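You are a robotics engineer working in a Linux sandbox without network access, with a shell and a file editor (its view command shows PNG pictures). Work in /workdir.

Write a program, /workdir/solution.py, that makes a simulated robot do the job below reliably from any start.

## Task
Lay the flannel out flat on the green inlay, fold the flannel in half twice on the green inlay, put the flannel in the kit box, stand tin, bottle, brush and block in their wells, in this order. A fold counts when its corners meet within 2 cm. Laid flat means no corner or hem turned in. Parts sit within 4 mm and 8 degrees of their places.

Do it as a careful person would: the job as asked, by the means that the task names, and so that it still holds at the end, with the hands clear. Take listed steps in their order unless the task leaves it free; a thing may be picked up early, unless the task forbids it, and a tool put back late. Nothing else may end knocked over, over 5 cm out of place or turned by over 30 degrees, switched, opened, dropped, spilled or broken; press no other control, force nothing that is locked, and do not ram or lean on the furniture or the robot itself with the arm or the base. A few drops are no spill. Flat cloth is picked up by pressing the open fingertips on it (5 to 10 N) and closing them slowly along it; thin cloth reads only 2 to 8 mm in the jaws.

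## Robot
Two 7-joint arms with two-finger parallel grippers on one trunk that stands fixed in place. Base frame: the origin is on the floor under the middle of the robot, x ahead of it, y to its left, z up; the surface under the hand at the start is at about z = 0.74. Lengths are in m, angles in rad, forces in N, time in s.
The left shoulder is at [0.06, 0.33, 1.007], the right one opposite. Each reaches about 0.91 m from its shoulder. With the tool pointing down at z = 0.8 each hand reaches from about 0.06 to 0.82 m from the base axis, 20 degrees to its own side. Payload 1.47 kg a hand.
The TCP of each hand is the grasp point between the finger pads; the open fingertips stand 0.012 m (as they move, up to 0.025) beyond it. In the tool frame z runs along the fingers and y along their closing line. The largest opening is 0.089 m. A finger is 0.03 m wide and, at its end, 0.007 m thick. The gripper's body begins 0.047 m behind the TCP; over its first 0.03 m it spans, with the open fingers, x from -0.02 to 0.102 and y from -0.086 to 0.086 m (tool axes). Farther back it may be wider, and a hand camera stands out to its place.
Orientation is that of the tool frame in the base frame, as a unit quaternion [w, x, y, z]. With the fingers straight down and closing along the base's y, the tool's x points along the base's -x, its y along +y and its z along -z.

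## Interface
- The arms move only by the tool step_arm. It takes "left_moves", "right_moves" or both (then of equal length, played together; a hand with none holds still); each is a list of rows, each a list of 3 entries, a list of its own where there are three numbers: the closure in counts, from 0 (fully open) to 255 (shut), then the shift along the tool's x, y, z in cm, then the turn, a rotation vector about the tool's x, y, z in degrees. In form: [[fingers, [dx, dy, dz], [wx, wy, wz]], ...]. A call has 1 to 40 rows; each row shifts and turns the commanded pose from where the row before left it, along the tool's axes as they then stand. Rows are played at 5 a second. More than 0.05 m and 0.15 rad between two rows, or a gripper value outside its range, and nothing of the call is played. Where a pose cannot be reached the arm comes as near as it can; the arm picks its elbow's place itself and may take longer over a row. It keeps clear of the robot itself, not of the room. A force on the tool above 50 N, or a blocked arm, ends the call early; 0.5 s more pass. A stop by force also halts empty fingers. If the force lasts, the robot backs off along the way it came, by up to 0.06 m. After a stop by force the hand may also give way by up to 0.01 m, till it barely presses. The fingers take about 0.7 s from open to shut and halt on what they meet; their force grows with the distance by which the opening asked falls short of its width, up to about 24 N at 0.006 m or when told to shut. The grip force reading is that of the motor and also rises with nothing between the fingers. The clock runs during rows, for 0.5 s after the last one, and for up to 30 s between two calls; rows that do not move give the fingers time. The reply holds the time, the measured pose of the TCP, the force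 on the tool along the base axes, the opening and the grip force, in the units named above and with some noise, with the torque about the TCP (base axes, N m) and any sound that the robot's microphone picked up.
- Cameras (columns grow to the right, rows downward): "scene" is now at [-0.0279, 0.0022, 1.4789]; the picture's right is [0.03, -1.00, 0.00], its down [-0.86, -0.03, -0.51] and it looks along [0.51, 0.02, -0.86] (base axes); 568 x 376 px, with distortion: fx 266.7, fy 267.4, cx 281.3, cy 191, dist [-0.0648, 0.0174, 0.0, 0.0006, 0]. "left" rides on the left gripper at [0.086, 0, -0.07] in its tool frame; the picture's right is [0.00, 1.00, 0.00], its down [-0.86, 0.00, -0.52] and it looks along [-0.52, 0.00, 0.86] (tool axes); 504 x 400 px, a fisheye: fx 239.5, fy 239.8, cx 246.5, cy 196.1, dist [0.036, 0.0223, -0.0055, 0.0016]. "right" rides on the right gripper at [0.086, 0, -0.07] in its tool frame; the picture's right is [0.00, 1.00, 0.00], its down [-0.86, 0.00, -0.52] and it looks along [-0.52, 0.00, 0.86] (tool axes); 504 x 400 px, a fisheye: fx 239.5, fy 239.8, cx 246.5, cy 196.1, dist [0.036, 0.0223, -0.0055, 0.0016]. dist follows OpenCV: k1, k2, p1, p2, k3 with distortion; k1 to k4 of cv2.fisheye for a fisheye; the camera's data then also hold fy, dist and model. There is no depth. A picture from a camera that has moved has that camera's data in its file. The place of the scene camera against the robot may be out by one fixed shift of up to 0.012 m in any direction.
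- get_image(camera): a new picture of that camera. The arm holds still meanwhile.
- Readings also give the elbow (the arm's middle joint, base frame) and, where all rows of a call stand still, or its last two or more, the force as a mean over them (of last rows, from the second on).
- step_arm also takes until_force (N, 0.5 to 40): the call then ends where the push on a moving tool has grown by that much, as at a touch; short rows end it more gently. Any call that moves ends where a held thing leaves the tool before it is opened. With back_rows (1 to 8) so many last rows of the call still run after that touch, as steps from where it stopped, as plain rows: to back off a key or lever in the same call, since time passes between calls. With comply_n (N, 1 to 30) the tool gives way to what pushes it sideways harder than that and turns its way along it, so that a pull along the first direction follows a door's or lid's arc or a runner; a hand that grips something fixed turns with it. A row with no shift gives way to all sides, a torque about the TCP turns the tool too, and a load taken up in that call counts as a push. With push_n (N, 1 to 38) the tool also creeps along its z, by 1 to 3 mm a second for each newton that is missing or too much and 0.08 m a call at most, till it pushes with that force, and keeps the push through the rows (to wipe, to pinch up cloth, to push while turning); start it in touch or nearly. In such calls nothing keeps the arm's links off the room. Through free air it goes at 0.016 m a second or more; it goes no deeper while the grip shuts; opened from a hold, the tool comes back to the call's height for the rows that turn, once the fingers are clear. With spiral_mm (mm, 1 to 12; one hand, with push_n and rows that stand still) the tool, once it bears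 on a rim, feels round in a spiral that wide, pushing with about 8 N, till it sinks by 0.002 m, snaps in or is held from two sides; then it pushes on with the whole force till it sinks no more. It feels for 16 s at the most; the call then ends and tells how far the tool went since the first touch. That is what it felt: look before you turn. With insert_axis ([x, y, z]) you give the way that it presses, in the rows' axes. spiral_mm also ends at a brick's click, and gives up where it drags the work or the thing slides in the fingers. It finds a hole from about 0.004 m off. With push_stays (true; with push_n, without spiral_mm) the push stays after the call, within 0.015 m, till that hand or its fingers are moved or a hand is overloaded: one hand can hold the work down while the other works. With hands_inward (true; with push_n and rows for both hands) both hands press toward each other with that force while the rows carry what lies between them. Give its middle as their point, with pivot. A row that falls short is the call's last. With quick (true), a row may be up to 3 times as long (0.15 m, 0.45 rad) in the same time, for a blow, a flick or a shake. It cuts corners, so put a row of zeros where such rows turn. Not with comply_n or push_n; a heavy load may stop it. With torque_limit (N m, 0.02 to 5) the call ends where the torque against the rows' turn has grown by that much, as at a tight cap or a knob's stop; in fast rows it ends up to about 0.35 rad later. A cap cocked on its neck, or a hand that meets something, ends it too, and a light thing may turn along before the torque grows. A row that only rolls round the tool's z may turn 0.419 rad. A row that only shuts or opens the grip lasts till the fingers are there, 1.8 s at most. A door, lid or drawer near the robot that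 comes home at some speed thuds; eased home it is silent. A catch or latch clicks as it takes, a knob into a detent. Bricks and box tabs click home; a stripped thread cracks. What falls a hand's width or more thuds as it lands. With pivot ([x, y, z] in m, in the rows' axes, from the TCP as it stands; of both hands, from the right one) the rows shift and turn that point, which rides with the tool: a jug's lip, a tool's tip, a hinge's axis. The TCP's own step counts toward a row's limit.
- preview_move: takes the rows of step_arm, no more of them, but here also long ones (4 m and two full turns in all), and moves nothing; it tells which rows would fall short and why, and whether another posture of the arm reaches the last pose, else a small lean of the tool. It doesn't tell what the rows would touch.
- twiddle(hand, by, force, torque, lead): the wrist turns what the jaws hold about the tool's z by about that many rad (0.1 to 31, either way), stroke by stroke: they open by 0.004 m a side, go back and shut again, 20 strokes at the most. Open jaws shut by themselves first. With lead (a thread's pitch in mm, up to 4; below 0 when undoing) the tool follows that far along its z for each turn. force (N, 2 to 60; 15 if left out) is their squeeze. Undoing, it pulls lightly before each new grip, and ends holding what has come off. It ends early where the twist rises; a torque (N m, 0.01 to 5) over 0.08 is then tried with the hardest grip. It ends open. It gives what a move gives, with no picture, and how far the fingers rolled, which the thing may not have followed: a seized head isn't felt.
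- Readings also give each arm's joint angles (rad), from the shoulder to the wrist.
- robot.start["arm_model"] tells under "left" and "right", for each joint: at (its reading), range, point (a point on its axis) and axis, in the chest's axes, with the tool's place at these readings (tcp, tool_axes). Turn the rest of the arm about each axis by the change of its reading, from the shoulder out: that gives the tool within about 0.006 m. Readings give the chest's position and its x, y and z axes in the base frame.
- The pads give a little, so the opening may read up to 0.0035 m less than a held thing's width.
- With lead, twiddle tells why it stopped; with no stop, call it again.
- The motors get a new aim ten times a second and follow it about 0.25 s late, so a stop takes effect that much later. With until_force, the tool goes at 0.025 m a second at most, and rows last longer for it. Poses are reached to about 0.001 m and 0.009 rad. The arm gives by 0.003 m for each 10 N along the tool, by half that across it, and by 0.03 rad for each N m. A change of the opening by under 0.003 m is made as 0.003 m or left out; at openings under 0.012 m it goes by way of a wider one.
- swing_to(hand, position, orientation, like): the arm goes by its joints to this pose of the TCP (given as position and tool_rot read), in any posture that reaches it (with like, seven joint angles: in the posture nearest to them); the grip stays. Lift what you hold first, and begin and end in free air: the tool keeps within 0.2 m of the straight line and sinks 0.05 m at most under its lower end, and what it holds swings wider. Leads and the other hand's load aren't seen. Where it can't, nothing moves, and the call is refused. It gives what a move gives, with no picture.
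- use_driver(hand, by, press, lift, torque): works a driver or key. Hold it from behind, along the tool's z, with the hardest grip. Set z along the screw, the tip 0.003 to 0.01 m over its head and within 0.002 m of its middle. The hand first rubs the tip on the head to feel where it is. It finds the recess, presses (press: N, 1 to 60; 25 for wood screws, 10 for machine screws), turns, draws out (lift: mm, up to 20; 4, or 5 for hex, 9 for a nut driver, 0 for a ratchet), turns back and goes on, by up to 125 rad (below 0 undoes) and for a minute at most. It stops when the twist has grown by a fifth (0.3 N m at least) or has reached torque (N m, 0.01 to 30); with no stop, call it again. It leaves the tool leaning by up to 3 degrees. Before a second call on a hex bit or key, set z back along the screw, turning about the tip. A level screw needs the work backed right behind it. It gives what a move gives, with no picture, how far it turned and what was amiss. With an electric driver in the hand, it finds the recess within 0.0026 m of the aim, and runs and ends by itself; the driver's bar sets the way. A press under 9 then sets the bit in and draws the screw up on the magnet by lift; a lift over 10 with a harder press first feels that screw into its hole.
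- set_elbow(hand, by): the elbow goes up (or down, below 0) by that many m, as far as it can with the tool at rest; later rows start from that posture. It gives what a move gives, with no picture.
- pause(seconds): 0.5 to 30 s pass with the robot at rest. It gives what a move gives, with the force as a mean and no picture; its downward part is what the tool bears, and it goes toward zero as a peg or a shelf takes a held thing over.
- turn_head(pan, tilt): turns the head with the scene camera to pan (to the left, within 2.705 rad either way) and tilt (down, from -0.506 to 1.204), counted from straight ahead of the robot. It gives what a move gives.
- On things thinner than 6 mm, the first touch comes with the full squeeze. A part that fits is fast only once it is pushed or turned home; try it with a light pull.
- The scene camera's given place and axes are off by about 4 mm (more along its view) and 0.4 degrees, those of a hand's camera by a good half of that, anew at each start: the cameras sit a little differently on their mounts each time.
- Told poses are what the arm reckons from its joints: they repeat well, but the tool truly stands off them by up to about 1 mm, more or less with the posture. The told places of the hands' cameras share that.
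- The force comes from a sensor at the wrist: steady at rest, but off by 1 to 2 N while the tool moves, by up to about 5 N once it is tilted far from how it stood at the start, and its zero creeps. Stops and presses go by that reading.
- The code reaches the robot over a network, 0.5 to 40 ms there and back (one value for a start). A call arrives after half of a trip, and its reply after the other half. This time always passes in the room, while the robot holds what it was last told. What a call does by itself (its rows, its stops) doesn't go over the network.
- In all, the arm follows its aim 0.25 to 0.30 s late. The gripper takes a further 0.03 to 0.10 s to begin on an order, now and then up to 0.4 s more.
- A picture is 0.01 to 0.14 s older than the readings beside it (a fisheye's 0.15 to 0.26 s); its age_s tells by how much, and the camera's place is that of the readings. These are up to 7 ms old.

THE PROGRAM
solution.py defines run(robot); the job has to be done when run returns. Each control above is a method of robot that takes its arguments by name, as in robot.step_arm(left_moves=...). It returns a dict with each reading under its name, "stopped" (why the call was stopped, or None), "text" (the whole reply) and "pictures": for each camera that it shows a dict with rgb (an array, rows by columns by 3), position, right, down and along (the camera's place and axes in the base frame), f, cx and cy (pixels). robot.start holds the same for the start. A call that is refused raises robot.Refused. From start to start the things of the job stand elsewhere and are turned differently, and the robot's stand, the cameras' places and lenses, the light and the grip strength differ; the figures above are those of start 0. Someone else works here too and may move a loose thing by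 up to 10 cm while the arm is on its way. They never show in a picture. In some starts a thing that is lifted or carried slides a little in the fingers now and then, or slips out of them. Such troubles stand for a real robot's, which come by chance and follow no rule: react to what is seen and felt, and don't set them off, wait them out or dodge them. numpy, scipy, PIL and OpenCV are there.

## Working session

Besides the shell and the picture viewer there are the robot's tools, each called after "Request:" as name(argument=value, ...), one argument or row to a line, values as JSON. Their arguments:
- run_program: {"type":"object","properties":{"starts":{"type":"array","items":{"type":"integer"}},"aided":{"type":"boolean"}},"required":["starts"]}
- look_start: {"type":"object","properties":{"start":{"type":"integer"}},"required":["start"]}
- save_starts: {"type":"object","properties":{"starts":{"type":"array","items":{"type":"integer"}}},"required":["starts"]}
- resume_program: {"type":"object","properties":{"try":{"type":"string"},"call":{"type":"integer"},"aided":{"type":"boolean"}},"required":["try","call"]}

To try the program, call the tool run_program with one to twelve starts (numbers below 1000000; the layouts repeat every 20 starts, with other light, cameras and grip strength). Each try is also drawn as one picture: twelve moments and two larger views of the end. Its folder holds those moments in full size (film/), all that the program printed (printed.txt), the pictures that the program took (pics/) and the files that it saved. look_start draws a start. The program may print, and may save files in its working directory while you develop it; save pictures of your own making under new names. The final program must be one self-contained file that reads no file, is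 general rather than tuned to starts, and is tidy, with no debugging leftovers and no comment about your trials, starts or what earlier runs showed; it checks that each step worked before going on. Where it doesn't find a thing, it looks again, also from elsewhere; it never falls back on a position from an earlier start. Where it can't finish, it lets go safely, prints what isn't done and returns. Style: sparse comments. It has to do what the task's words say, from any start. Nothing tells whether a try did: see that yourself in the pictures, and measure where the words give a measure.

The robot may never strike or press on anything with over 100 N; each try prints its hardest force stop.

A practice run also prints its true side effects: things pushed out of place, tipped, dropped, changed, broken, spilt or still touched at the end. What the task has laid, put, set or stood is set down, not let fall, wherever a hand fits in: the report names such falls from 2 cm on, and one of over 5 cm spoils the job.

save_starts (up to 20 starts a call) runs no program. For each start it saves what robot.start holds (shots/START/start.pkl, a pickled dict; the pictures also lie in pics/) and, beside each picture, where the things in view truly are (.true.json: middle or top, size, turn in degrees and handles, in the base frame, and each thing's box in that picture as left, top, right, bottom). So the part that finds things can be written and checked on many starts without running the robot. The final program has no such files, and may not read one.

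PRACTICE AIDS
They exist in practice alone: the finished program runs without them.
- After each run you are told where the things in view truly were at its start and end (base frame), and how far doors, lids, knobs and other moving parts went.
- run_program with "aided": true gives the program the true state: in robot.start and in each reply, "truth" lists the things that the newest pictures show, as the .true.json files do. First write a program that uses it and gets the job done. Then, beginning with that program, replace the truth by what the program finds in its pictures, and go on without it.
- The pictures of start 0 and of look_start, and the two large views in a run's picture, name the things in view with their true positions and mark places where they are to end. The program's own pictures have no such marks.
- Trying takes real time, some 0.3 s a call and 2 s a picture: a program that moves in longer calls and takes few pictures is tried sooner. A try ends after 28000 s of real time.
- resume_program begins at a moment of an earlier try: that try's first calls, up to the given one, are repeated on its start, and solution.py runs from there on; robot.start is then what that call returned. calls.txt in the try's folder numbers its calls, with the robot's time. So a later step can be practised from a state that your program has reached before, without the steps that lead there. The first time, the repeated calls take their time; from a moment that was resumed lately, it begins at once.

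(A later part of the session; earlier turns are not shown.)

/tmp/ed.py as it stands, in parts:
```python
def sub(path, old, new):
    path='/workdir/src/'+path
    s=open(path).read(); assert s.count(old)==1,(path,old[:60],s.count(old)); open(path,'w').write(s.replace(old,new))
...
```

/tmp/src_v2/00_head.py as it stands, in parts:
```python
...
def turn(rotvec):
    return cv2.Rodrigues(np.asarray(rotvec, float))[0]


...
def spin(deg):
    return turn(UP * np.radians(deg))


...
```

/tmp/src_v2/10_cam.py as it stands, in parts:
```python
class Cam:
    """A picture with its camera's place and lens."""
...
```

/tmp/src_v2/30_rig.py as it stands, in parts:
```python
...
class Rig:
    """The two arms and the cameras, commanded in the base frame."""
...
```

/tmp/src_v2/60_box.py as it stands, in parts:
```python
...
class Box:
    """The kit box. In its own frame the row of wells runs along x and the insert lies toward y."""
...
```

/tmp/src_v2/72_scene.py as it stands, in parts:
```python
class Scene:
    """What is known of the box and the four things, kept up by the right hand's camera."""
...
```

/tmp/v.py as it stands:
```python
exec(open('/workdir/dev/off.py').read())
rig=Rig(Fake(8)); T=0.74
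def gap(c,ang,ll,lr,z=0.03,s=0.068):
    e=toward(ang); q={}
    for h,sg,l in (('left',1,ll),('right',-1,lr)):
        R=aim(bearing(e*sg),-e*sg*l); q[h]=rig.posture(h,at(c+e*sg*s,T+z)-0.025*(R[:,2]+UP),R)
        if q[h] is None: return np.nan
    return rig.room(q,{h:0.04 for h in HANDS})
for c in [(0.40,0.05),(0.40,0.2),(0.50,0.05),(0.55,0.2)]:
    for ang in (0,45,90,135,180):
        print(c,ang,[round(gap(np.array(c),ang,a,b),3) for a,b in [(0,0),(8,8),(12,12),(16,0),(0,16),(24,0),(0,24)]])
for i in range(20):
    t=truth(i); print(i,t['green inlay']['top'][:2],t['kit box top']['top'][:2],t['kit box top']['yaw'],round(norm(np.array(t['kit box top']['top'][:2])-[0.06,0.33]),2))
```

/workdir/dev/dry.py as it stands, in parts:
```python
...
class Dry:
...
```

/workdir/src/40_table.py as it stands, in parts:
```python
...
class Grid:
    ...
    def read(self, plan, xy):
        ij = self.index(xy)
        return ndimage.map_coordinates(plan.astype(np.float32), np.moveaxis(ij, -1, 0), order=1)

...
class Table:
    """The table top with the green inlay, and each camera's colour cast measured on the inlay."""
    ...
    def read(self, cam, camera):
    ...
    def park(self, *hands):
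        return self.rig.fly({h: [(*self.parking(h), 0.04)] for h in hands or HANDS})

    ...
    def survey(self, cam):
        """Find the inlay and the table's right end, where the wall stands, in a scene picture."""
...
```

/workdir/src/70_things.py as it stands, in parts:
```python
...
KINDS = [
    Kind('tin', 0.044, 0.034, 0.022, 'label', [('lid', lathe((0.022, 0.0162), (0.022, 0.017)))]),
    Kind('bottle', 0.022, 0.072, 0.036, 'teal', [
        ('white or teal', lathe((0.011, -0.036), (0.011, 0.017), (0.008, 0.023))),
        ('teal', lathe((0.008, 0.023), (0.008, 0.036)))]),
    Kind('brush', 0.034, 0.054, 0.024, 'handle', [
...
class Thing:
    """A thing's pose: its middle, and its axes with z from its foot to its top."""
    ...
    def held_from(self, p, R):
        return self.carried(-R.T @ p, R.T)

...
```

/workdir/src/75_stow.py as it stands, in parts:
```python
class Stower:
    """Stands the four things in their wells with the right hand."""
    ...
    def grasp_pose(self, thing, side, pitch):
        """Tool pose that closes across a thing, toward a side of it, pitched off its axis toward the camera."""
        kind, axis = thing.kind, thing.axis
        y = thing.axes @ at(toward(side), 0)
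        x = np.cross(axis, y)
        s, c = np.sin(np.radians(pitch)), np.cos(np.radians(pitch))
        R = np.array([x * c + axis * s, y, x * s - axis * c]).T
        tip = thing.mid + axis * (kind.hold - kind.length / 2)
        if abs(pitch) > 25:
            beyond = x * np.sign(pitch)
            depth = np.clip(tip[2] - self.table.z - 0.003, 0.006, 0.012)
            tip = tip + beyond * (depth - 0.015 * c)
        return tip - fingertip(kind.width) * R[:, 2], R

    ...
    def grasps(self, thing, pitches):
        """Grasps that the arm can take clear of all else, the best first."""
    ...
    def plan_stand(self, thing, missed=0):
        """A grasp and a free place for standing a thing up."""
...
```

```bash
cd /workdir; cat dev/plancheck.py dev/off.py dev/dry.py dev/dryrun.py; sed -n 80,200p src/70_things.py; grep -nE "SURVEY|INSPECT|PLAN|PICK|CARRY|INSERT" runs/047_start27/log.txt | cut -c1-250 | head -24
```

```text
exec(open('/workdir/dev/dry.py').read())
import time,sys
FULL={'tin':'polish tin','bottle':'cleaner bottle','brush':'round brush','block':'buffing block'}
def true_thing(kind,x,n):
    R=spin(x['yaw'])
    if x['tilt']>0:
        d={(0,'bottle'):-83,(2,'bottle'):-93,(7,'bottle'):-82,(8,'bottle'):2,(9,'bottle'):1,(11,'bottle'):3,(12,'bottle'):1,(18,'bottle'):-90,(19,'bottle'):0,(5,'bottle'):180,(10,'bottle'):180,(2,'block'):180,(4,'brush'):0,(17,'brush'):13}.get((n,kind.name),x['yaw']+90)
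        R=spin(d)@turn([0,np.radians(x['tilt']),0])
    return Thing(kind,x['centre'],R)
for n in (map(int,sys.argv[1:]) if sys.argv[1:] else range(20)):
    r=Dry(n); rig=Rig(r); t=Table(rig); t.survey(t.read(Cam(r.start['pictures']['scene']),'scene')); t.park(); tr=truth(n); sc=Scene(t); st=Stower(sc)
    c=np.array(tr['kit box']['centre'][:2]); k=np.array(tr['kit box top']['top'][:2]); sc.box=Box(c,bearing(c-k)-90,t.z)
    sc.things={k.name:true_thing(k,tr[FULL[k.name]],n) for k in KINDS}; out=[]
    for kind in KINDS:
        th=sc.things[kind.name]; steps=[]; t0=time.time()
        for i in range(4):
            for nm in ('seat','stand','lay'):
                if nm=='seat' and th.tilt>5: continue
                plan=getattr(st,'plan_'+nm)(th)
                if plan: break
            if not plan: steps.append('NONE'); break
            (p,R),goal=plan; held=th.held_from(p,R); w=st.way(held,(p,R),goal,Box.RIM if nm=='seat' else 0); x=held.carried(*w[-1])
            steps.append('%s(p%d h%d)'%(nm,np.degrees(np.arctan2(held.axis[0],-held.axis[2])),1000*(x.mid[2]-x.drop-t.z)))
            if nm=='seat': break
            th=sc.things[kind.name]=goal
        sc.things.pop(kind.name); sc.stowed.append(kind.name); out.append('%s %s %.0fs'%(kind.name,' '.join(steps),time.time()-t0))
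    print(n,' | '.join(out),flush=True)
import glob
for f in sorted(glob.glob('/workdir/src/*.py')): exec(open(f).read())
exec(open('/workdir/dev/tools.py').read().replace("exec(open('/workdir/dev/cam.py').read())",""))
class Fake:
    Refused=Exception
    def __init__(s,i): s.start=pickle.load(open(f'/workdir/shots/{i}/start.pkl','rb'))
    def get_image(s,camera): return {'pictures':s.start['pictures']}
def plan_img(grid,cam,z=0.74): return np.ascontiguousarray(np.clip(grid.warp(cam,cam.rgb,z),0,255).astype(np.uint8)[::-1,::-1,::-1])
def ppx(grid,xy):
    ij=grid.index(xy); return (int(round(grid.shape[1]-1-ij[1])),int(round(grid.shape[0]-1-ij[0])))
def plans(pattern,cols,G=None,scale=1,path='/tmp/a.png',tags=None):
    "ortho views of saved pictures with true corners"
    ims=[];lb=[]
    for run in sorted(glob.glob(pattern),key=lambda s:int(s.split('start')[-1])):
        n=int(run.split('start')[-1]); g=np.array(truth(n%20)['green inlay']['top'][:2]); grid=Grid(g-[0.27,0.27],g+[0.25,0.29],0.002); row=[]
        for f,d in pk(run+'/p*.pkl'):
            tag=f.split('_')[-1][:-4]
            if tags and not any(tag.startswith(x) for x in tags): continue
            c=Cam(d['pic']); im=plan_img(grid,c)
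            if tag=='taut': im=cv2.resize(c.rgb[:,60:460,::-1],grid.shape[::-1])
            else:
              for x in d['truth'] or []:
                if x['name']=='flannel':
                    for k,p in enumerate(x['own_corners']): cv2.circle(im,ppx(grid,p),4,(0,0,255),1); cv2.putText(im,str(k),np.add(ppx(grid,p),4),0,0.4,(255,0,0))
            row.append((im,f.split('start')[1][:-4] if tag!='start' else str(n)))
        row=row[:cols]; row+=[(np.zeros((9,9,3),np.uint8),'')]*(cols-len(row))
        ims+=[r[0] for r in row]; lb+=[r[1] for r in row]
    return ims,lb
def replay(run):
    "table with calibration from a survey run, and a reader of its pictures"
    n=int(run.split('start')[-1])%20; f=Fake(n); rig=Rig(f); t=Table(rig); t.survey(t.read(Cam(f.start['pictures']['scene']),'scene'))
    def rd(d):
        rig.now=d['last']; return t.read(Cam(d['pic']),d['cam'])
    t.fit_mounts([(d['cam'],rd(d)) for f,d in pk(run+'/p*_cal*.pkl')])
    return t,rd
exec(open('/workdir/dev/off.py').read())
class Dry:
    "kinematics-only stand-in for the robot"
    class Refused(Exception): pass
    def __init__(s,i,q=None):
        s.start=pickle.load(open(f'/workdir/shots/{i}/start.pkl','rb')); s.rig=Rig(s); s.rig.wall=truth(i)['green inlay']['top'][1]-0.70
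        s.q={h:s.rig.joints(h) for h in HANDS}; s.w={h:0.0887 for h in HANDS}; s.t=0; s.worst=1; s.short=0; s.truth=None; s.swings=0
    def reply(s,stopped=None):
        r={'stopped':stopped,'t':round(s.t,1),'text':'','truth':s.truth,'pictures':s.start['pictures']}
        for h in HANDS:
            p,R,_,_=s.rig.chain[h].frames(s.q[h]); x,y,z,w=Rotation.from_matrix(R).as_quat()
            r.update({h+'_position':np.round(p,4).tolist(),h+'_tool_rot':[w,x,y,z],h+'_joint angles':s.q[h].tolist(),h+'_gripper_width':max(s.w[h],0.0026),h+'_force':[0,0,0],h+'_finger_force':0})
        return r
    def step_arm(s,left_moves=None,right_moves=None,quick=False,**k):
        mv={h:m for h,m in zip(HANDS,(left_moves,right_moves)) if m}; pose={h:s.rig.chain[h].frames(s.q[h])[:2] for h in mv}
        assert len({len(m) for m in mv.values()})==1 and len(next(iter(mv.values())))<=40
        for rows in zip(*mv.values()):
            s.t+=0.2
            for h,(c,d,w) in zip(mv,rows):
                f=3 if quick else 1
                assert norm(d)<=5*f and np.radians(norm(w))<=0.15*f,(d,w)
                p,R=pose[h]; pose[h]=p+R@np.array(d)/100,R@turn(np.radians(w)); s.w[h]=np.interp(-c,[-x for x in COUNTS],OPENINGS)
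                q=s.rig.chain[h].solve(*pose[h],s.q[h])
                if q is None or not s.rig.chain[h].allows(q,0): s.short+=1; print('  DRY short',h,np.round(pose[h][0],3),np.round(aim_of(pose[h][1])[0]),None if q is None else np.round(q,2)); return s.reply()
                s.q[h]=q
            g=s.rig.room(s.q,s.w); s.worst=min(s.worst,g)
            if g<0: print('  DRY gap',round(g,3),[np.round(pose[h][0],3) for h in mv])
        s.t+=0.5; return s.reply()
    def swing_to(s,hand,position,orientation,like):
        q0=s.q[hand]; q1=np.array(like); s.swings+=1
        g=min(s.rig.room({**s.q,hand:q0+(q1-q0)*u},s.w) for u in np.linspace(0,1,15))
        if g<0: print('  DRY swing refused',hand,round(g,3)); raise s.Refused('near')
        s.q[hand]=q1; s.t+=3; return s.reply()
    def get_image(s,camera): return s.reply()
    def pause(s,seconds): return s.reply()
import sys
exec(open('/workdir/dev/dry.py').read())
STATE={}
def log(*a):
    if any(isinstance(x,str) and x.isupper() for x in a) or any(x is False for x in a): print('  ',*a)
def snap(*a): pass
def corners(say=True): pass
def true(name,top=False): return truth(I)[name+(' top' if top else '')]
exec(open(sys.argv[1]).read())
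for I in (map(int,sys.argv[2:]) if sys.argv[2:] else range(20)):
    r=Dry(I); run(r); print(I,'t',round(r.t),'gap',round(r.worst,3),'short',r.short,'swings',r.swings)
        normals /= np.linalg.norm(normals, axis=1, keepdims=True) + 1e-12
        return (self.uv @ normals.T - np.sum(hull * normals, 1)).max(1)

    def paint(self, thing, swell=0.0):
        parts = [vertices @ thing.axes.T + thing.mid for _, vertices in thing.kind.parts]
        cover = np.array([ramp(self.outside(part) - swell, self.soft, -self.soft) for part in parts])
        if len(parts) == 2:
            joint = thing.mid + thing.axis * thing.kind.parts[1][1][0, 2]
            front = int((self.eye - joint) @ thing.axis > 0)
            cover[1 - front] *= 1 - cover[front]
        return cover


class Thing:
    """A thing's pose: its middle, and its axes with z from its foot to its top."""

    def __init__(self, kind, mid, axes, match=1.0):
        self.kind, self.mid, self.axes, self.match = kind, np.array(mid, float), axes, match
        self.axis = axes[:, 2]
        self.tilt = float(np.degrees(np.arccos(np.clip(self.axis[2], -1, 1))))
        self.drop = kind.length / 2 * abs(self.axis[2]) + kind.width / 2 * norm(self.axis[:2])

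    def moved(self, shift, R=np.eye(3)):
        return Thing(self.kind, self.mid + shift, R @ self.axes, self.match)

    def carried(self, p, R):
        """Its pose in the world if this is its pose in a tool that stands at p, R."""
        return Thing(self.kind, p + R @ self.mid, R @ self.axes, self.match)

    def held_from(self, p, R):
        return self.carried(-R.T @ p, R.T)

    def distance(self, points):
        q, r, h = (points - self.mid) @ self.axes, self.kind.width / 2, self.kind.length / 2
        if self.kind.square:
            return box_distance(q, (r, r, h))
        return box_distance(np.stack([np.hypot(q[..., 0], q[..., 1]), q[..., 2]], -1), (r, h))

    def fitted(self, peeps, rounds, stiffness=0.02):
        """The nearby pose that best explains the colours in the pictures; stiffness is per mm and per degree."""
        scale = np.r_[[0.001] * 3, [np.radians(1)] * 3, 0.001]
        stiffness = np.r_[np.broadcast_to(stiffness, 6), 2.0]

        def posed(v):
            return Thing(self.kind, self.mid + v[:3] * scale[:3], turn(v[3:6] * scale[3:6]) @ self.axes)

        def misfit(v):
            thing = posed(v)
            return np.concatenate([(p.paint(thing, v[6] * scale[6]) - p.maps).ravel() for p in peeps] + [v * stiffness])

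        v, damping = np.zeros(7), 0.01
        error = misfit(v)
        for _ in range(rounds):
            J = np.array([(misfit(v + step) - error) / 0.1 for step in 0.1 * np.eye(7)])
            for _ in range(4):
                step = -np.linalg.solve(J @ J.T + damping * np.eye(7), J @ error)
                trial = misfit(v + step)
                if norm(trial) < norm(error):
                    break
                damping *= 10
            else:
                break
            v, error, damping = v + step, trial, damping / 3
            if np.abs(step).max() < 0.05:
                break
        thing = posed(v)
        painted = [(p.paint(thing), p.maps) for p in peeps]
        thing.gain = sum(np.sum(c * (2 * m - c)) for c, m in painted)
        thing.match = min([np.sum(c * m) / np.sum(c * c) for c, m in painted if np.sum(c * c) > 10], default=0.0)
        return thing

    def sharpened(self, cams, stiffness=0.02):
        peeps = [Peep(cam, self.kind, self.mid, 0.0008) for cam in cams]
        for peep in peeps:
            parts = [np.abs(peep.outside(vertices @ self.axes.T + self.mid)) for _, vertices in self.kind.parts]
            peep.keep(np.min(parts, 0) < 0.005)
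        return self.fitted(peeps, 12, stiffness)


def sight(table, cam, kind, near=None):
    """The line of sight to the biggest patch of a thing's telling colour on the table, or None."""
    labels, n = ndimage.label(colour(cam, kind.key) > 0.6)
    best = (0.00007, None)
    for k, window in enumerate(ndimage.find_objects(labels), 1):
        px = (np.argwhere(labels[window] == k) + [window[0].start, window[1].start])[:, ::-1]
        if len(px) < 6:
            continue
        spot = cam.on_plane(px.mean(0), table.z + 0.03)
        area = len(px) * (norm(spot - cam.pos) / cam.f[0]) ** 2
        on_table = table.low[0] - 0.05 < spot[0] < table.high[0] + 0.2 and table.rig.wall < spot[1] < table.high[1] + 0.08
        if on_table and best[0] < area < 0.005 and (near is None or norm(spot[:2] - near[:2]) < 0.09):
            best = (area, unit(spot - cam.pos))
    return best[1]


def locate(table, cams, kind, near=None):
    """A thing's pose from pictures taken at different places; None if fewer than two show it."""
    rays = [(cam, ray) for cam in cams for ray in [sight(table, cam, kind, near)] if ray is not None]
    if len(rays) < 2:
        return None
    A, b = 0.01 * np.outer(UP, UP), 0.01 * UP * (table.z + 0.03)
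    for cam, ray in rays:
        square = np.eye(3) - np.outer(ray, ray)
        A, b = A + square, b + square @ cam.pos
    spot = np.linalg.solve(A, b)
    cams = [cam for cam, _ in rays]
    peeps = [Peep(cam, kind, spot, 0.003) for cam in cams]
    lying = [spin(a) @ turn([0, 1.3, 0]) for a in range(0, 180 if kind.square else 360, 45)]
    starts = [Thing(kind, spot - R[:, 2] * (0.017 if kind.name in ('tin', 'bottle') else 0), R)
              for R in [np.eye(3), spin(45)] + lying]
    fits = sorted((start.fitted(peeps, 5) for start in starts), key=lambda thing: -thing.gain)
    thing = max((fit.fitted(peeps, 12) for fit in fits[:3]), key=lambda thing: thing.gain).sharpened(cams)
    if (kind.square or kind.name == 'tin') and thing.axis[2] < 0:
        thing = thing.moved(thing.axis * (0 if kind.square else 0.034), turn(np.pi * thing.axes[:, 0]))
    return thing if thing.match > 0.45 and -0.008 < thing.mid[2] - thing.drop - table.z < 0.05 else None


40:SURVEY [0.401, -0.179] 175.427 ('tin', [0.5941, -0.2524, 0.7619], 'tilt 6.5 match 0.75', ('err', [0.1, 2.6, -1.1], 0)) ('bottle', [0.5992, -0.379, 0.7507], 'tilt 94.6 match 0.79', ('err', [1.2, -0.0, -0.3], 90)) ('brush', [0.5953, -0.1708, 0.7744]
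333:SURVEY [0.401, -0.178] 175.4215 ('tin', [0.5941, -0.2525, 0.7617], 'tilt 7.4 match 0.76', ('err', [0.1, 2.5, -1.3], 0)) ('bottle', [0.5992, -0.3797, 0.7507], 'tilt 95.3 match 0.79', ('err', [1.2, -0.7, -0.3], 90)) ('brush', [0.5954, -0.1711, 0.77
347:INSPECT ('tin', [0.5945, -0.254, 0.7623], 'tilt 1.7 match 0.82', ('err', [0.5, 1.0, -0.7], 0))
348:PLAN 0 ([0.0, -0.0, -1.0], [0.459, -0.281, 0.766], 13)
354:PICK True
356:CARRY True
360:INSERT True
380:INSPECT ('bottle', [0.5985, -0.3794, 0.7511], 'tilt 91.4 match 0.87', ('err', [0.5, -0.4, 0.1], 90))
381:PLAN 0 None
382:PLAN stand ([0.94, -0.0, -0.34], [0.57, 0.091, 0.776], 3)
383:PLAN lay ([1.0, -0.0, -0.0], [0.57, 0.091, 0.751], -82)
389:PICK True
391:CARRY True
401:INSPECT ('bottle', [0.5712, 0.0915, 0.7505], 'tilt 91.3 match 0.99', ('err', [1.2, 0.5, -0.5], 90))
402:PLAN 0 None
403:PLAN stand ([0.94, 0.0, -0.34], [0.57, 0.091, 0.776], 3)
404:PLAN lay ([1.0, 0.0, -0.0], [0.57, 0.091, 0.751], 0)
410:PICK True
412:CARRY True
422:INSPECT ('bottle', [0.5697, 0.0915, 0.7509], 'tilt 90.9 match 0.98', ('err', [1.7, 0.5, -0.1], 90))
423:PLAN 0 None
424:PLAN stand ([0.94, -0.0, -0.34], [0.57, 0.091, 0.776], 3)
425:PLAN lay ([1.0, -0.0, -0.0], [0.57, 0.091, 0.751], 0)
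431:PICK True
```

```bash
cd /workdir; sed -n 500,567p runs/047_start38/log.txt | cut -c1-260; echo; grep -n "INSPECT ('block" runs/047_start36/log.txt | head -2; 
```

```text
# 388 step_arm  t=647.0 (4) stopped in row 15 (right hand): the held thing left the tool; the commanded pose is now the measured one  r [0.7058, -0.1669, 0.7923] F[-0.4, 0.1, -1.2] w0.0144/0.0
CARRY False
# 389 step_arm  t=648.4 (1)   r [0.7058, -0.1669, 0.7925] F[-0.3, 0.2, -0.9] w0.0304/0.0
# 390 step_arm  t=649.9 (1)   r [0.7055, -0.1668, 0.8645] F[0.1, -0.1, -1.1] w0.0304/0.2
# 391 step_arm  t=651.8 (1)   r [0.4775, -0.2065, 0.8649] F[-0.2, -0.2, -0.8] w0.0888/0.0
# 392 get_image right t=None (1)  
# 393 step_arm  t=654.4 (2)   r [0.5041, -0.172, 0.8655] F[0.0, 0.0, -1.0] w0.0888/0.0
# 394 get_image right t=None (1)  
# 395 step_arm  t=656.9 (2)   r [0.4621, -0.1639, 0.8645] F[-0.2, 0.1, -1.0] w0.0888/0.1
# 396 get_image right t=None (1)  
BOX [0.3871, -0.2121] 279.2697 [0.387, -0.211, 0.755]
# 397 step_arm  t=658.5 (1)   r [0.6907, -0.1474, 0.865] F[0.0, 0.1, -0.6] w0.0888/0.0
# 398 get_image right t=None (1)  
# 399 step_arm  t=661.1 (2)   r [0.7306, -0.1606, 0.8653] F[0.1, 0.1, -1.0] w0.0888/0.0
# 400 get_image right t=None (1)  
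# 401 step_arm  t=663.7 (2)   r [0.7012, -0.1911, 0.8642] F[-0.2, 0.4, -0.8] w0.0888/0.0
# 402 get_image right t=None (2)  
# 403 step_arm  t=666.0 (2)   r [0.6761, -0.2183, 0.8652] F[0.1, 0.1, -0.8] w0.0888/0.1
# 404 get_image right t=None (1)  
# 405 step_arm  t=668.6 (2)   r [0.7071, -0.1898, 0.8654] F[-0.3, -0.1, -1.0] w0.0888/0.1
# 406 get_image right t=None (1)  
# 407 step_arm  t=671.1 (2)   r [0.6665, -0.1738, 0.8653] F[-0.2, 0.0, -0.8] w0.0888/0.2
# 408 get_image right t=None (1)  
INSPECT ('bottle', [0.682, -0.1932, 0.7521], 'tilt 91.9 match 0.95', ('err', [-0.0, -1.2, 1.1], 90))
PLAN 0 ([0.87, 0.0, -0.5], [0.569, 0.01, 0.776], -39)
# 409 step_arm  t=675.8 (3)   r [0.7018, -0.2373, 0.865] F[-1.3, 0.3, -1.0] w0.0384/0.0
# 410 get_image right t=None (1)  
# 411 step_arm  t=677.0 (1)   r [0.7024, -0.2373, 0.8213] F[-0.6, 0.2, -0.7] w0.0384/0.1
# 412 step_arm  t=681.5 (3)   r [0.6888, -0.206, 0.7733] F[-1.2, -1.2, 1.8] w0.0384/0.4
# 413 step_arm  t=683.6 (2)   r [0.6883, -0.2049, 0.7718] F[-1.0, 1.0, 1.5] w0.022/20.1
PICK True
# 414 step_arm  t=686.4 (3) stopped in row 11 (right hand): the held thing left the tool; the commanded pose is now the measured one  r [0.712, -0.0688, 0.8019] F[0.0, 0.3, -1.7] w0.014/0.0
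CARRY False
# 415 step_arm  t=687.7 (1)   r [0.712, -0.0689, 0.8019] F[0.1, 0.2, -1.6] w0.03/0.0
# 416 step_arm  t=689.2 (1)   r [0.6999, -0.0911, 0.8642] F[0.0, 0.0, -1.7] w0.03/0.1
# 417 step_arm  t=691.6 (2)   r [0.4781, -0.2058, 0.8657] F[-0.2, 0.1, -0.9] w0.0888/0.0
# 418 get_image right t=None (1)  
# 419 step_arm  t=694.1 (2)   r [0.504, -0.1719, 0.8651] F[0.0, 0.5, -0.8] w0.0888/0.0
# 420 get_image right t=None (1)  
# 421 step_arm  t=696.7 (2)   r [0.4623, -0.1626, 0.8647] F[-0.2, 0.3, -1.1] w0.0888/0.0
# 422 get_image right t=None (1)  
BOX [0.3868, -0.2121] 279.2314 [0.387, -0.211, 0.755]
# 423 step_arm  t=698.4 (1)   r [0.7006, -0.0408, 0.8657] F[0.1, 0.2, -0.8] w0.0888/0.1
# 424 get_image right t=None (1)  
# 425 step_arm  t=701.0 (2)   r [0.7411, -0.0473, 0.8646] F[0.2, 0.4, -1.2] w0.0888/0.0
# 426 get_image right t=None (2)  
# 427 step_arm  t=702.0 (1)   r [0.7408, -0.0478, 0.9142] F[0.5, 0.2, -1.5] w0.0888/0.1
# 428 swing_to  t=705.1 (2)   r [0.7168, -0.0821, 0.915] F[-0.1, 0.1, -1.3] w0.0888/0.0
# 429 step_arm  t=706.2 (1)   r [0.7169, -0.0822, 0.865] F[-0.1, 0.5, -0.9] w0.0888/0.1
# 430 get_image right t=None (1)  
# 431 step_arm  t=708.6 (2)   r [0.7651, -0.0362, 0.8657] F[0.5, 0.2, -1.6] w0.0888/0.0
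# 432 get_image right t=None (1)  
# 433 step_arm  t=711.2 (2)   r [0.7872, -0.0019, 0.8642] F[0.9, 0.2, -1.8] w0.0888/0.0
# 434 get_image right t=None (1)  
# 435 step_arm  t=714.0 (2)   r [0.7464, 0.0054, 0.8654] F[0.7, 0.5, -1.0] w0.0888/0.1
# 436 get_image right t=None (1)  
INSPECT ('bottle', [0.7641, -0.0116, 0.7519], 'tilt 90.9 match 0.96', ('err', [-0.9, -0.6, 0.9], 90))
PLAN 0 None
PLAN stand ([0.94, -0.0, -0.34], [0.569, 0.01, 0.776], 3)
PLAN lay ([0.97, -0.0, 0.26], [0.569, 0.01, 0.751], -33)
# 437 step_arm  t=718.7 (3)   r [0.736, -0.0167, 0.8646] F[1.0, 0.2, -1.4] w0.0384/0.0
# 438 get_image right t=None (1)  
# 439 step_arm  t=720.1 (1)   r [0.7379, -0.0165, 0.819] F[1.1, 0.0, -1.2] w0.0384/0.1
# 440 step_arm  t=723.6 (2) stopped in row 15 (right hand): the force on the tool changed by as much as was asked; the commanded pose now   r [0.7549, -0.0109, 0.7715] F[0.6, 0.0, -1.0] w0.0384/0.1
# 441 step_arm  t=724.9 (1)   r [0.7538, -0.0105, 0.7717] F[0.6, 0.0, -0.8] w0.0433/0.1
# 442 step_arm  t=727.0 (1)   r [0.7387, -0.0154, 0.8646] F[0.7, 0.4, -1.4] w0.0433/0.0
PICK False
# 443 step_arm  t=728.8 (1)   r [0.7639, -0.0366, 0.8641] F[0.4, 0.4, -1.2] w0.0888/0.1

427:INSPECT ('block', [0.7886, -0.1203, 0.7543], 'tilt 89.6 match 0.94', ('err', [0.6, -0.3, 2.3], 90))
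451:INSPECT ('block', [0.7882, -0.1201, 0.7532], 'tilt 89.7 match 0.95', ('err', [0.2, -0.1, 1.2], 90))
```

```bash
cd /workdir; sed -n 405,475p runs/047_start36/log.txt | cut -c1-260 | grep -v get_image; sed -n 567,590p runs/047_start38/log.txt | cut -c1-260 | grep -v get_image; ls runs/047_start36/ | tail -30 | head -12; cat dev/v.py
```

```text
PICK True
# 312 step_arm  t=563.0 (5)   r [0.534, -0.1924, 0.831] F[0.4, 0.3, -0.8] w0.0341/16.6
CARRY True
# 313 step_arm  t=564.0 (1)   r [0.533, -0.1922, 0.8276] F[0.2, 0.5, -0.7] w0.0341/16.0
# 314 step_arm  t=570.0 (9) stopped in row 26 (right hand): the force on the tool changed by as much as was asked; the commanded pose now   r [0.534, -0.1916, 0.7964] F[0.3, 0.3, -0.1] w0.0341/16.7
INSERT True
# 315 step_arm  t=571.4 (2)   r [0.534, -0.1916, 0.7964] F[0.2, 0.4, -0.4] w0.0428/0.1
# 316 step_arm  t=572.9 (2)   r [0.5337, -0.1918, 0.8656] F[0.4, 0.4, -0.7] w0.0428/0.0
# 317 step_arm  t=575.1 (2)   r [0.5509, -0.2229, 0.8649] F[0.3, 0.2, -0.5] w0.0888/0.1
# 319 step_arm  t=577.7 (3)   r [0.5801, -0.1923, 0.8639] F[0.3, 0.5, -0.4] w0.0888/0.0
# 321 step_arm  t=580.2 (3)   r [0.5397, -0.1798, 0.8653] F[0.5, 0.2, -0.8] w0.0888/0.0
BOX [0.4774, -0.2762] 343.0067 [0.477, -0.276, 0.755]
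SEATED True brush [0.5335, -0.1919] {'name': 'round brush', 'centre': [0.533, -0.193, 0.775], 'size': [0.034, 0.034, 0.054], 'yaw': -124.0, 'tilt': 0, 'foot_top_z': [0.748, 0.802]}
# 323 step_arm  t=582.1 (2)   r [0.7725, -0.1013, 0.865] F[0.3, -0.1, -0.5] w0.0888/0.1
# 325 step_arm  t=584.8 (3)   r [0.8125, -0.1119, 0.8652] F[0.3, 0.3, -0.7] w0.0888/0.1
# 327 step_arm  t=587.4 (3)   r [0.784, -0.1441, 0.8641] F[0.6, 0.3, -0.7] w0.0888/0.2
INSPECT ('block', [0.7886, -0.1203, 0.7543], 'tilt 89.6 match 0.94', ('err', [0.6, -0.3, 2.3], 90))
PLAN 0 None
PLAN stand None
PLAN stand None
PLAN stand None
PLAN stand None
PLAN stand ([0.94, 0.0, -0.34], [0.67, 0.012, 0.77], 120)
PLAN lay ([0.97, 0.0, 0.26], [0.67, 0.012, 0.752], 3)
# 329 step_arm  t=589.5 (2)   r [0.7848, -0.1442, 0.9142] F[0.5, 0.5, -0.6] w0.0888/0.1
# 330 swing_to  t=592.0 (3)   r [0.7665, -0.1258, 0.9147] F[0.3, 0.2, -1.0] w0.0888/0.0
# 331 step_arm  t=593.1 (2)   r [0.7663, -0.1258, 0.8656] F[0.4, 0.4, -0.6] w0.0888/0.0
# 332 step_arm  t=594.3 (1)   r [0.7662, -0.1258, 0.8653] F[0.4, 0.3, -0.6] w0.0412/0.1
# 334 step_arm  t=595.5 (1)   r [0.7669, -0.1267, 0.8205] F[0.1, 0.3, -0.2] w0.0412/0.0
# 335 step_arm  t=599.3 (4) stopped in row 17 (right hand): the force on the tool changed by as much as was asked; the commanded pose now   r [0.7812, -0.1208, 0.7704] F[0.2, 0.1, 0.2] w0.0412/0.1
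# 336 step_arm  t=600.7 (1)   r [0.781, -0.1208, 0.7701] F[0.1, 0.1, -0.5] w0.0464/0.1
# 337 step_arm  t=602.6 (2)   r [0.7689, -0.1245, 0.8651] F[0.2, 0.1, -0.7] w0.0464/0.0
PICK False
# 338 step_arm  t=605.0 (3)   r [0.7852, -0.1455, 0.8645] F[0.4, 0.5, -0.6] w0.0888/0.2
# 340 step_arm  t=607.6 (3)   r [0.8124, -0.1132, 0.8648] F[0.3, 0.4, -0.6] w0.0888/0.0
# 342 step_arm  t=610.3 (3)   r [0.772, -0.1021, 0.8649] F[0.0, 0.2, -0.7] w0.0888/0.0
INSPECT ('block', [0.7882, -0.1201, 0.7532], 'tilt 89.7 match 0.95', ('err', [0.2, -0.1, 1.2], 90))
PLAN 1 None
PLAN stand None
PLAN stand None
PLAN stand None
PLAN stand None
PLAN stand ([0.94, -0.0, -0.34], [0.67, 0.012, 0.77], 120)
PLAN lay ([0.97, -0.0, 0.26], [0.67, 0.012, 0.752], 3)
# 344 step_arm  t=614.0 (4)   r [0.7666, -0.1255, 0.8656] F[0.3, 0.4, -0.8] w0.0416/0.0
# 346 step_arm  t=615.4 (1)   r [0.7658, -0.1265, 0.821] F[0.0, 0.4, -0.5] w0.0416/0.2
# 347 step_arm  t=619.5 (4) stopped in row 18 (right hand): the force on the tool changed by as much as was asked; the commanded pose now   r [0.7802, -0.122, 0.7705] F[-0.3, 0.1, 0.4] w0.0416/0.3
# 348 step_arm  t=620.8 (1)   r [0.7796, -0.123, 0.7704] F[0.3, 0.5, -0.7] w0.0464/0.0
# 349 step_arm  t=622.8 (2)   r [0.7684, -0.1263, 0.8644] F[0.2, 0.4, -0.7] w0.0464/0.1
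PICK False
# 350 step_arm  t=625.1 (3)   r [0.784, -0.1448, 0.8647] F[0.1, 0.4, -0.5] w0.0888/0.0
# 352 step_arm  t=627.8 (3)   r [0.812, -0.1133, 0.8657] F[0.1, 0.3, -0.4] w0.0884/0.0
# 354 step_arm  t=630.4 (3)   r [0.7717, -0.1014, 0.8644] F[0.4, 0.5, -0.3] w0.0884/0.0
INSPECT ('block', [0.7881, -0.1196, 0.7543], 'tilt 89.8 match 0.92', ('err', [0.1, 0.4, 2.3], 90))
PLAN 2 None
PLAN stand None
PLAN stand None
# 443 step_arm  t=728.8 (1)   r [0.7639, -0.0366, 0.8641] F[0.4, 0.4, -1.2] w0.0888/0.1
# 445 step_arm  t=731.4 (2)   r [0.7865, -0.0011, 0.8657] F[0.6, 0.1, -1.5] w0.0888/0.1
# 447 step_arm  t=734.0 (2)   r [0.746, 0.0046, 0.8645] F[0.6, 0.2, -1.2] w0.0888/0.0
INSPECT ('bottle', [0.764, -0.0122, 0.7504], 'tilt 91.1 match 0.96', ('err', [-1.0, -1.2, -0.6], 90))
PLAN 1 None
PLAN stand ([0.94, 0.0, -0.34], [0.569, 0.01, 0.776], 3)
PLAN lay ([0.97, 0.0, 0.26], [0.569, 0.01, 0.751], -33)
# 449 step_arm  t=738.8 (3)   r [0.7361, -0.0177, 0.8648] F[0.8, 0.3, -1.4] w0.0379/0.0
# 451 step_arm  t=740.1 (1)   r [0.7369, -0.0172, 0.82] F[0.7, 0.0, -1.5] w0.0379/0.0
# 452 step_arm  t=743.9 (3) stopped in row 16 (right hand): the force on the tool changed by as much as was asked; the commanded pose now   r [0.7549, -0.012, 0.7715] F[1.1, 0.5, -0.6] w0.0379/0.1
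# 453 step_arm  t=745.2 (1)   r [0.7548, -0.012, 0.7716] F[1.0, 0.3, -0.7] w0.0428/0.1
# 454 step_arm  t=747.3 (2)   r [0.7393, -0.0166, 0.8642] F[0.5, 0.1, -1.5] w0.0428/0.1
PICK False
# 455 step_arm  t=749.1 (1)   r [0.764, -0.0376, 0.8652] F[0.2, 0.2, -1.2] w0.0888/0.1
# 457 step_arm  t=751.7 (2)   r [0.7861, -0.0014, 0.8649] F[0.9, 0.4, -1.4] w0.0888/0.1
# 459 step_arm  t=754.3 (2)   r [0.7458, 0.0043, 0.8657] F[0.6, 0.2, -1.3] w0.0888/0.1
INSPECT ('bottle', [0.764, -0.0118, 0.7511], 'tilt 91.3 match 0.96', ('err', [-1.0, -0.8, 0.1], 90))
p367_insp.pkl
p369_pre.pkl
p375_insp.pkl
p377_insp.pkl
p379_insp.pkl
p381_pre.pkl
p387_insp.pkl
p389_insp.pkl
p391_insp.pkl
p393_pre.pkl
p399_insp.pkl
p401_insp.pkl
exec(open('/workdir/dev/off.py').read())
pat,cols,scale=sys.argv[1],int(sys.argv[2]),float(sys.argv[3]); skip=sys.argv[4].split(',') if len(sys.argv)>4 else ['close','hover']
L=[(f,d) for f,d in pk('runs/'+pat+'/p*.pkl') if not any(f.endswith('_'+s+'.pkl') for s in skip)]
def im(f,d):
    if f.endswith('over.pkl'):
        n=int(f.split('start')[1].split('/')[0]); g=np.array(truth(n%20)['green inlay']['top'][:2]); grid=Grid(g-[0.27,0.27],g+[0.22,0.27],0.0013); i=plan_img(grid,Cam(d['pic']))
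        for x in d['truth'] or []:
            if x['name']=='flannel':
                for k,p in enumerate(x['own_corners']): cv2.circle(i,ppx(grid,p),4,(0,0,255),1); cv2.putText(i,str(k),np.add(ppx(grid,p),4),0,0.4,(255,0,0))
        return i
    return d['pic']['rgb'][20:,40:460,::-1] if d['cam']!='scene' else cv2.resize(d['pic']['rgb'][10:310,60:390,::-1],(420,380),interpolation=cv2.INTER_CUBIC)
sheet([np.ascontiguousarray(im(f,d)) for f,d in L],cols,'/tmp/a.png',[f[5:8]+f.split('/')[-1][:-4] for f,d in L],scale)
```

```bash
cd /workdir; python - <<'E'
exec(open('/tmp/ed.py').read())
sub('75_stow.py','depth - 0.015 * c)','depth - 0.015 * abs(c))')
E
cat > /tmp/t1.py <<'E'
exec(open('/workdir/dev/dry.py').read())
import time
n=7
r=Dry(n); rig=Rig(r); t=Table(rig); t.survey(t.read(Cam(r.start['pictures']['scene']),'scene')); s=pickle.load(open('runs/047_start27/state.pkl','rb')); t.__dict__.update(s['table']); rig.wall=s['wall']
t.park(); sc=Scene(t); sc.box=Box(*s['box']); K={k.name:k for k in KINDS}; sc.things={n:Thing(K[n],m,a) for n,m,a in s['things']}; st=Stower(sc)
sc.things.pop('tin'); sc.stowed=['tin']
print(t.mid,rig.wall)
for yaw in range(0,360,30):
  out=[]
  for tilt,z in ((90,0.751),(91.3,0.7505),(88.7,0.752)):
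    th=Thing(K['bottle'],(0.57,0.091,z),spin(yaw)@turn([0,np.radians(tilt),0])); sc.things['bottle']=th
    t0=time.time(); g=st.grasps(th,(60,-38,70,52)); p=st.plan_stand(th)
    out.append((len(g),p and np.round(th.held_from(*p[0]).axis,2).tolist(),p and p[1].mid.round(2).tolist(),round(time.time()-t0,1)))
  print(yaw,out)
E
python /tmp/t1.py
```

```text
[0.47004749 0.15061348] -0.5213865243039012
0 [(1, [0.94, 0.0, -0.34], [0.57, 0.09, 0.78], 0.1), (0, None, None, 0.1), (1, [0.94, 0.0, -0.34], [0.57, 0.09, 0.78], 0.1)]
30 [(0, None, None, 0.1), (0, None, None, 0.1), (0, None, None, 0.1)]
60 [(0, None, None, 0.1), (0, None, None, 0.1), (0, None, None, 0.1)]
90 [(1, [0.94, 0.0, -0.34], [0.57, 0.09, 0.78], 0.1), (1, [0.94, 0.0, -0.34], [0.57, 0.09, 0.78], 0.1), (1, [0.94, -0.0, -0.34], [0.57, 0.09, 0.78], 0.1)]
120 [(6, [0.87, -0.0, -0.5], [0.57, 0.09, 0.78], 0.1), (4, [0.87, 0.0, -0.5], [0.57, 0.09, 0.78], 0.1), (6, [0.87, 0.0, -0.5], [0.57, 0.09, 0.78], 0.1)]
150 [(11, [0.87, 0.0, -0.5], [0.57, 0.09, 0.78], 0.2), (12, [0.87, -0.0, -0.5], [0.57, 0.09, 0.78], 0.2), (11, [0.87, -0.0, -0.5], [0.57, 0.09, 0.78], 0.2)]
180 [(12, [0.87, 0.0, -0.5], [0.57, 0.09, 0.78], 0.2), (12, [0.87, 0.0, -0.5], [0.57, 0.09, 0.78], 0.2), (12, [0.87, -0.0, -0.5], [0.57, 0.09, 0.78], 0.2)]
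210 [(10, [-0.62, -0.0, -0.79], [0.57, 0.09, 0.78], 0.2), (9, [-0.62, -0.0, -0.79], [0.57, 0.09, 0.78], 0.2), (9, [-0.62, -0.0, -0.79], [0.57, 0.09, 0.78], 0.2)]
240 [(9, [-0.62, -0.0, -0.79], [0.57, 0.09, 0.78], 0.2), (9, [-0.62, -0.0, -0.79], [0.57, 0.09, 0.78], 0.2), (9, [0.87, 0.0, -0.5], [0.57, 0.09, 0.78], 0.2)]
270 [(9, [0.87, 0.0, -0.5], [0.57, 0.09, 0.78], 0.2), (9, [0.87, 0.0, -0.5], [0.57, 0.09, 0.78], 0.2), (9, [-0.62, -0.0, -0.79], [0.57, 0.09, 0.78], 0.2)]
300 [(8, [0.87, -0.0, -0.5], [0.57, 0.09, 0.78], 0.1), (8, [0.87, 0.0, -0.5], [0.57, 0.09, 0.78], 0.1), (8, [0.87, 0.0, -0.5], [0.57, 0.09, 0.78], 0.1)]
330 [(4, [0.87, -0.0, -0.5], [0.57, 0.09, 0.78], 0.1), (3, [0.87, -0.0, -0.5], [0.57, 0.09, 0.78], 0.1), (4, [0.87, -0.0, -0.5], [0.57, 0.09, 0.78], 0.1)]
```

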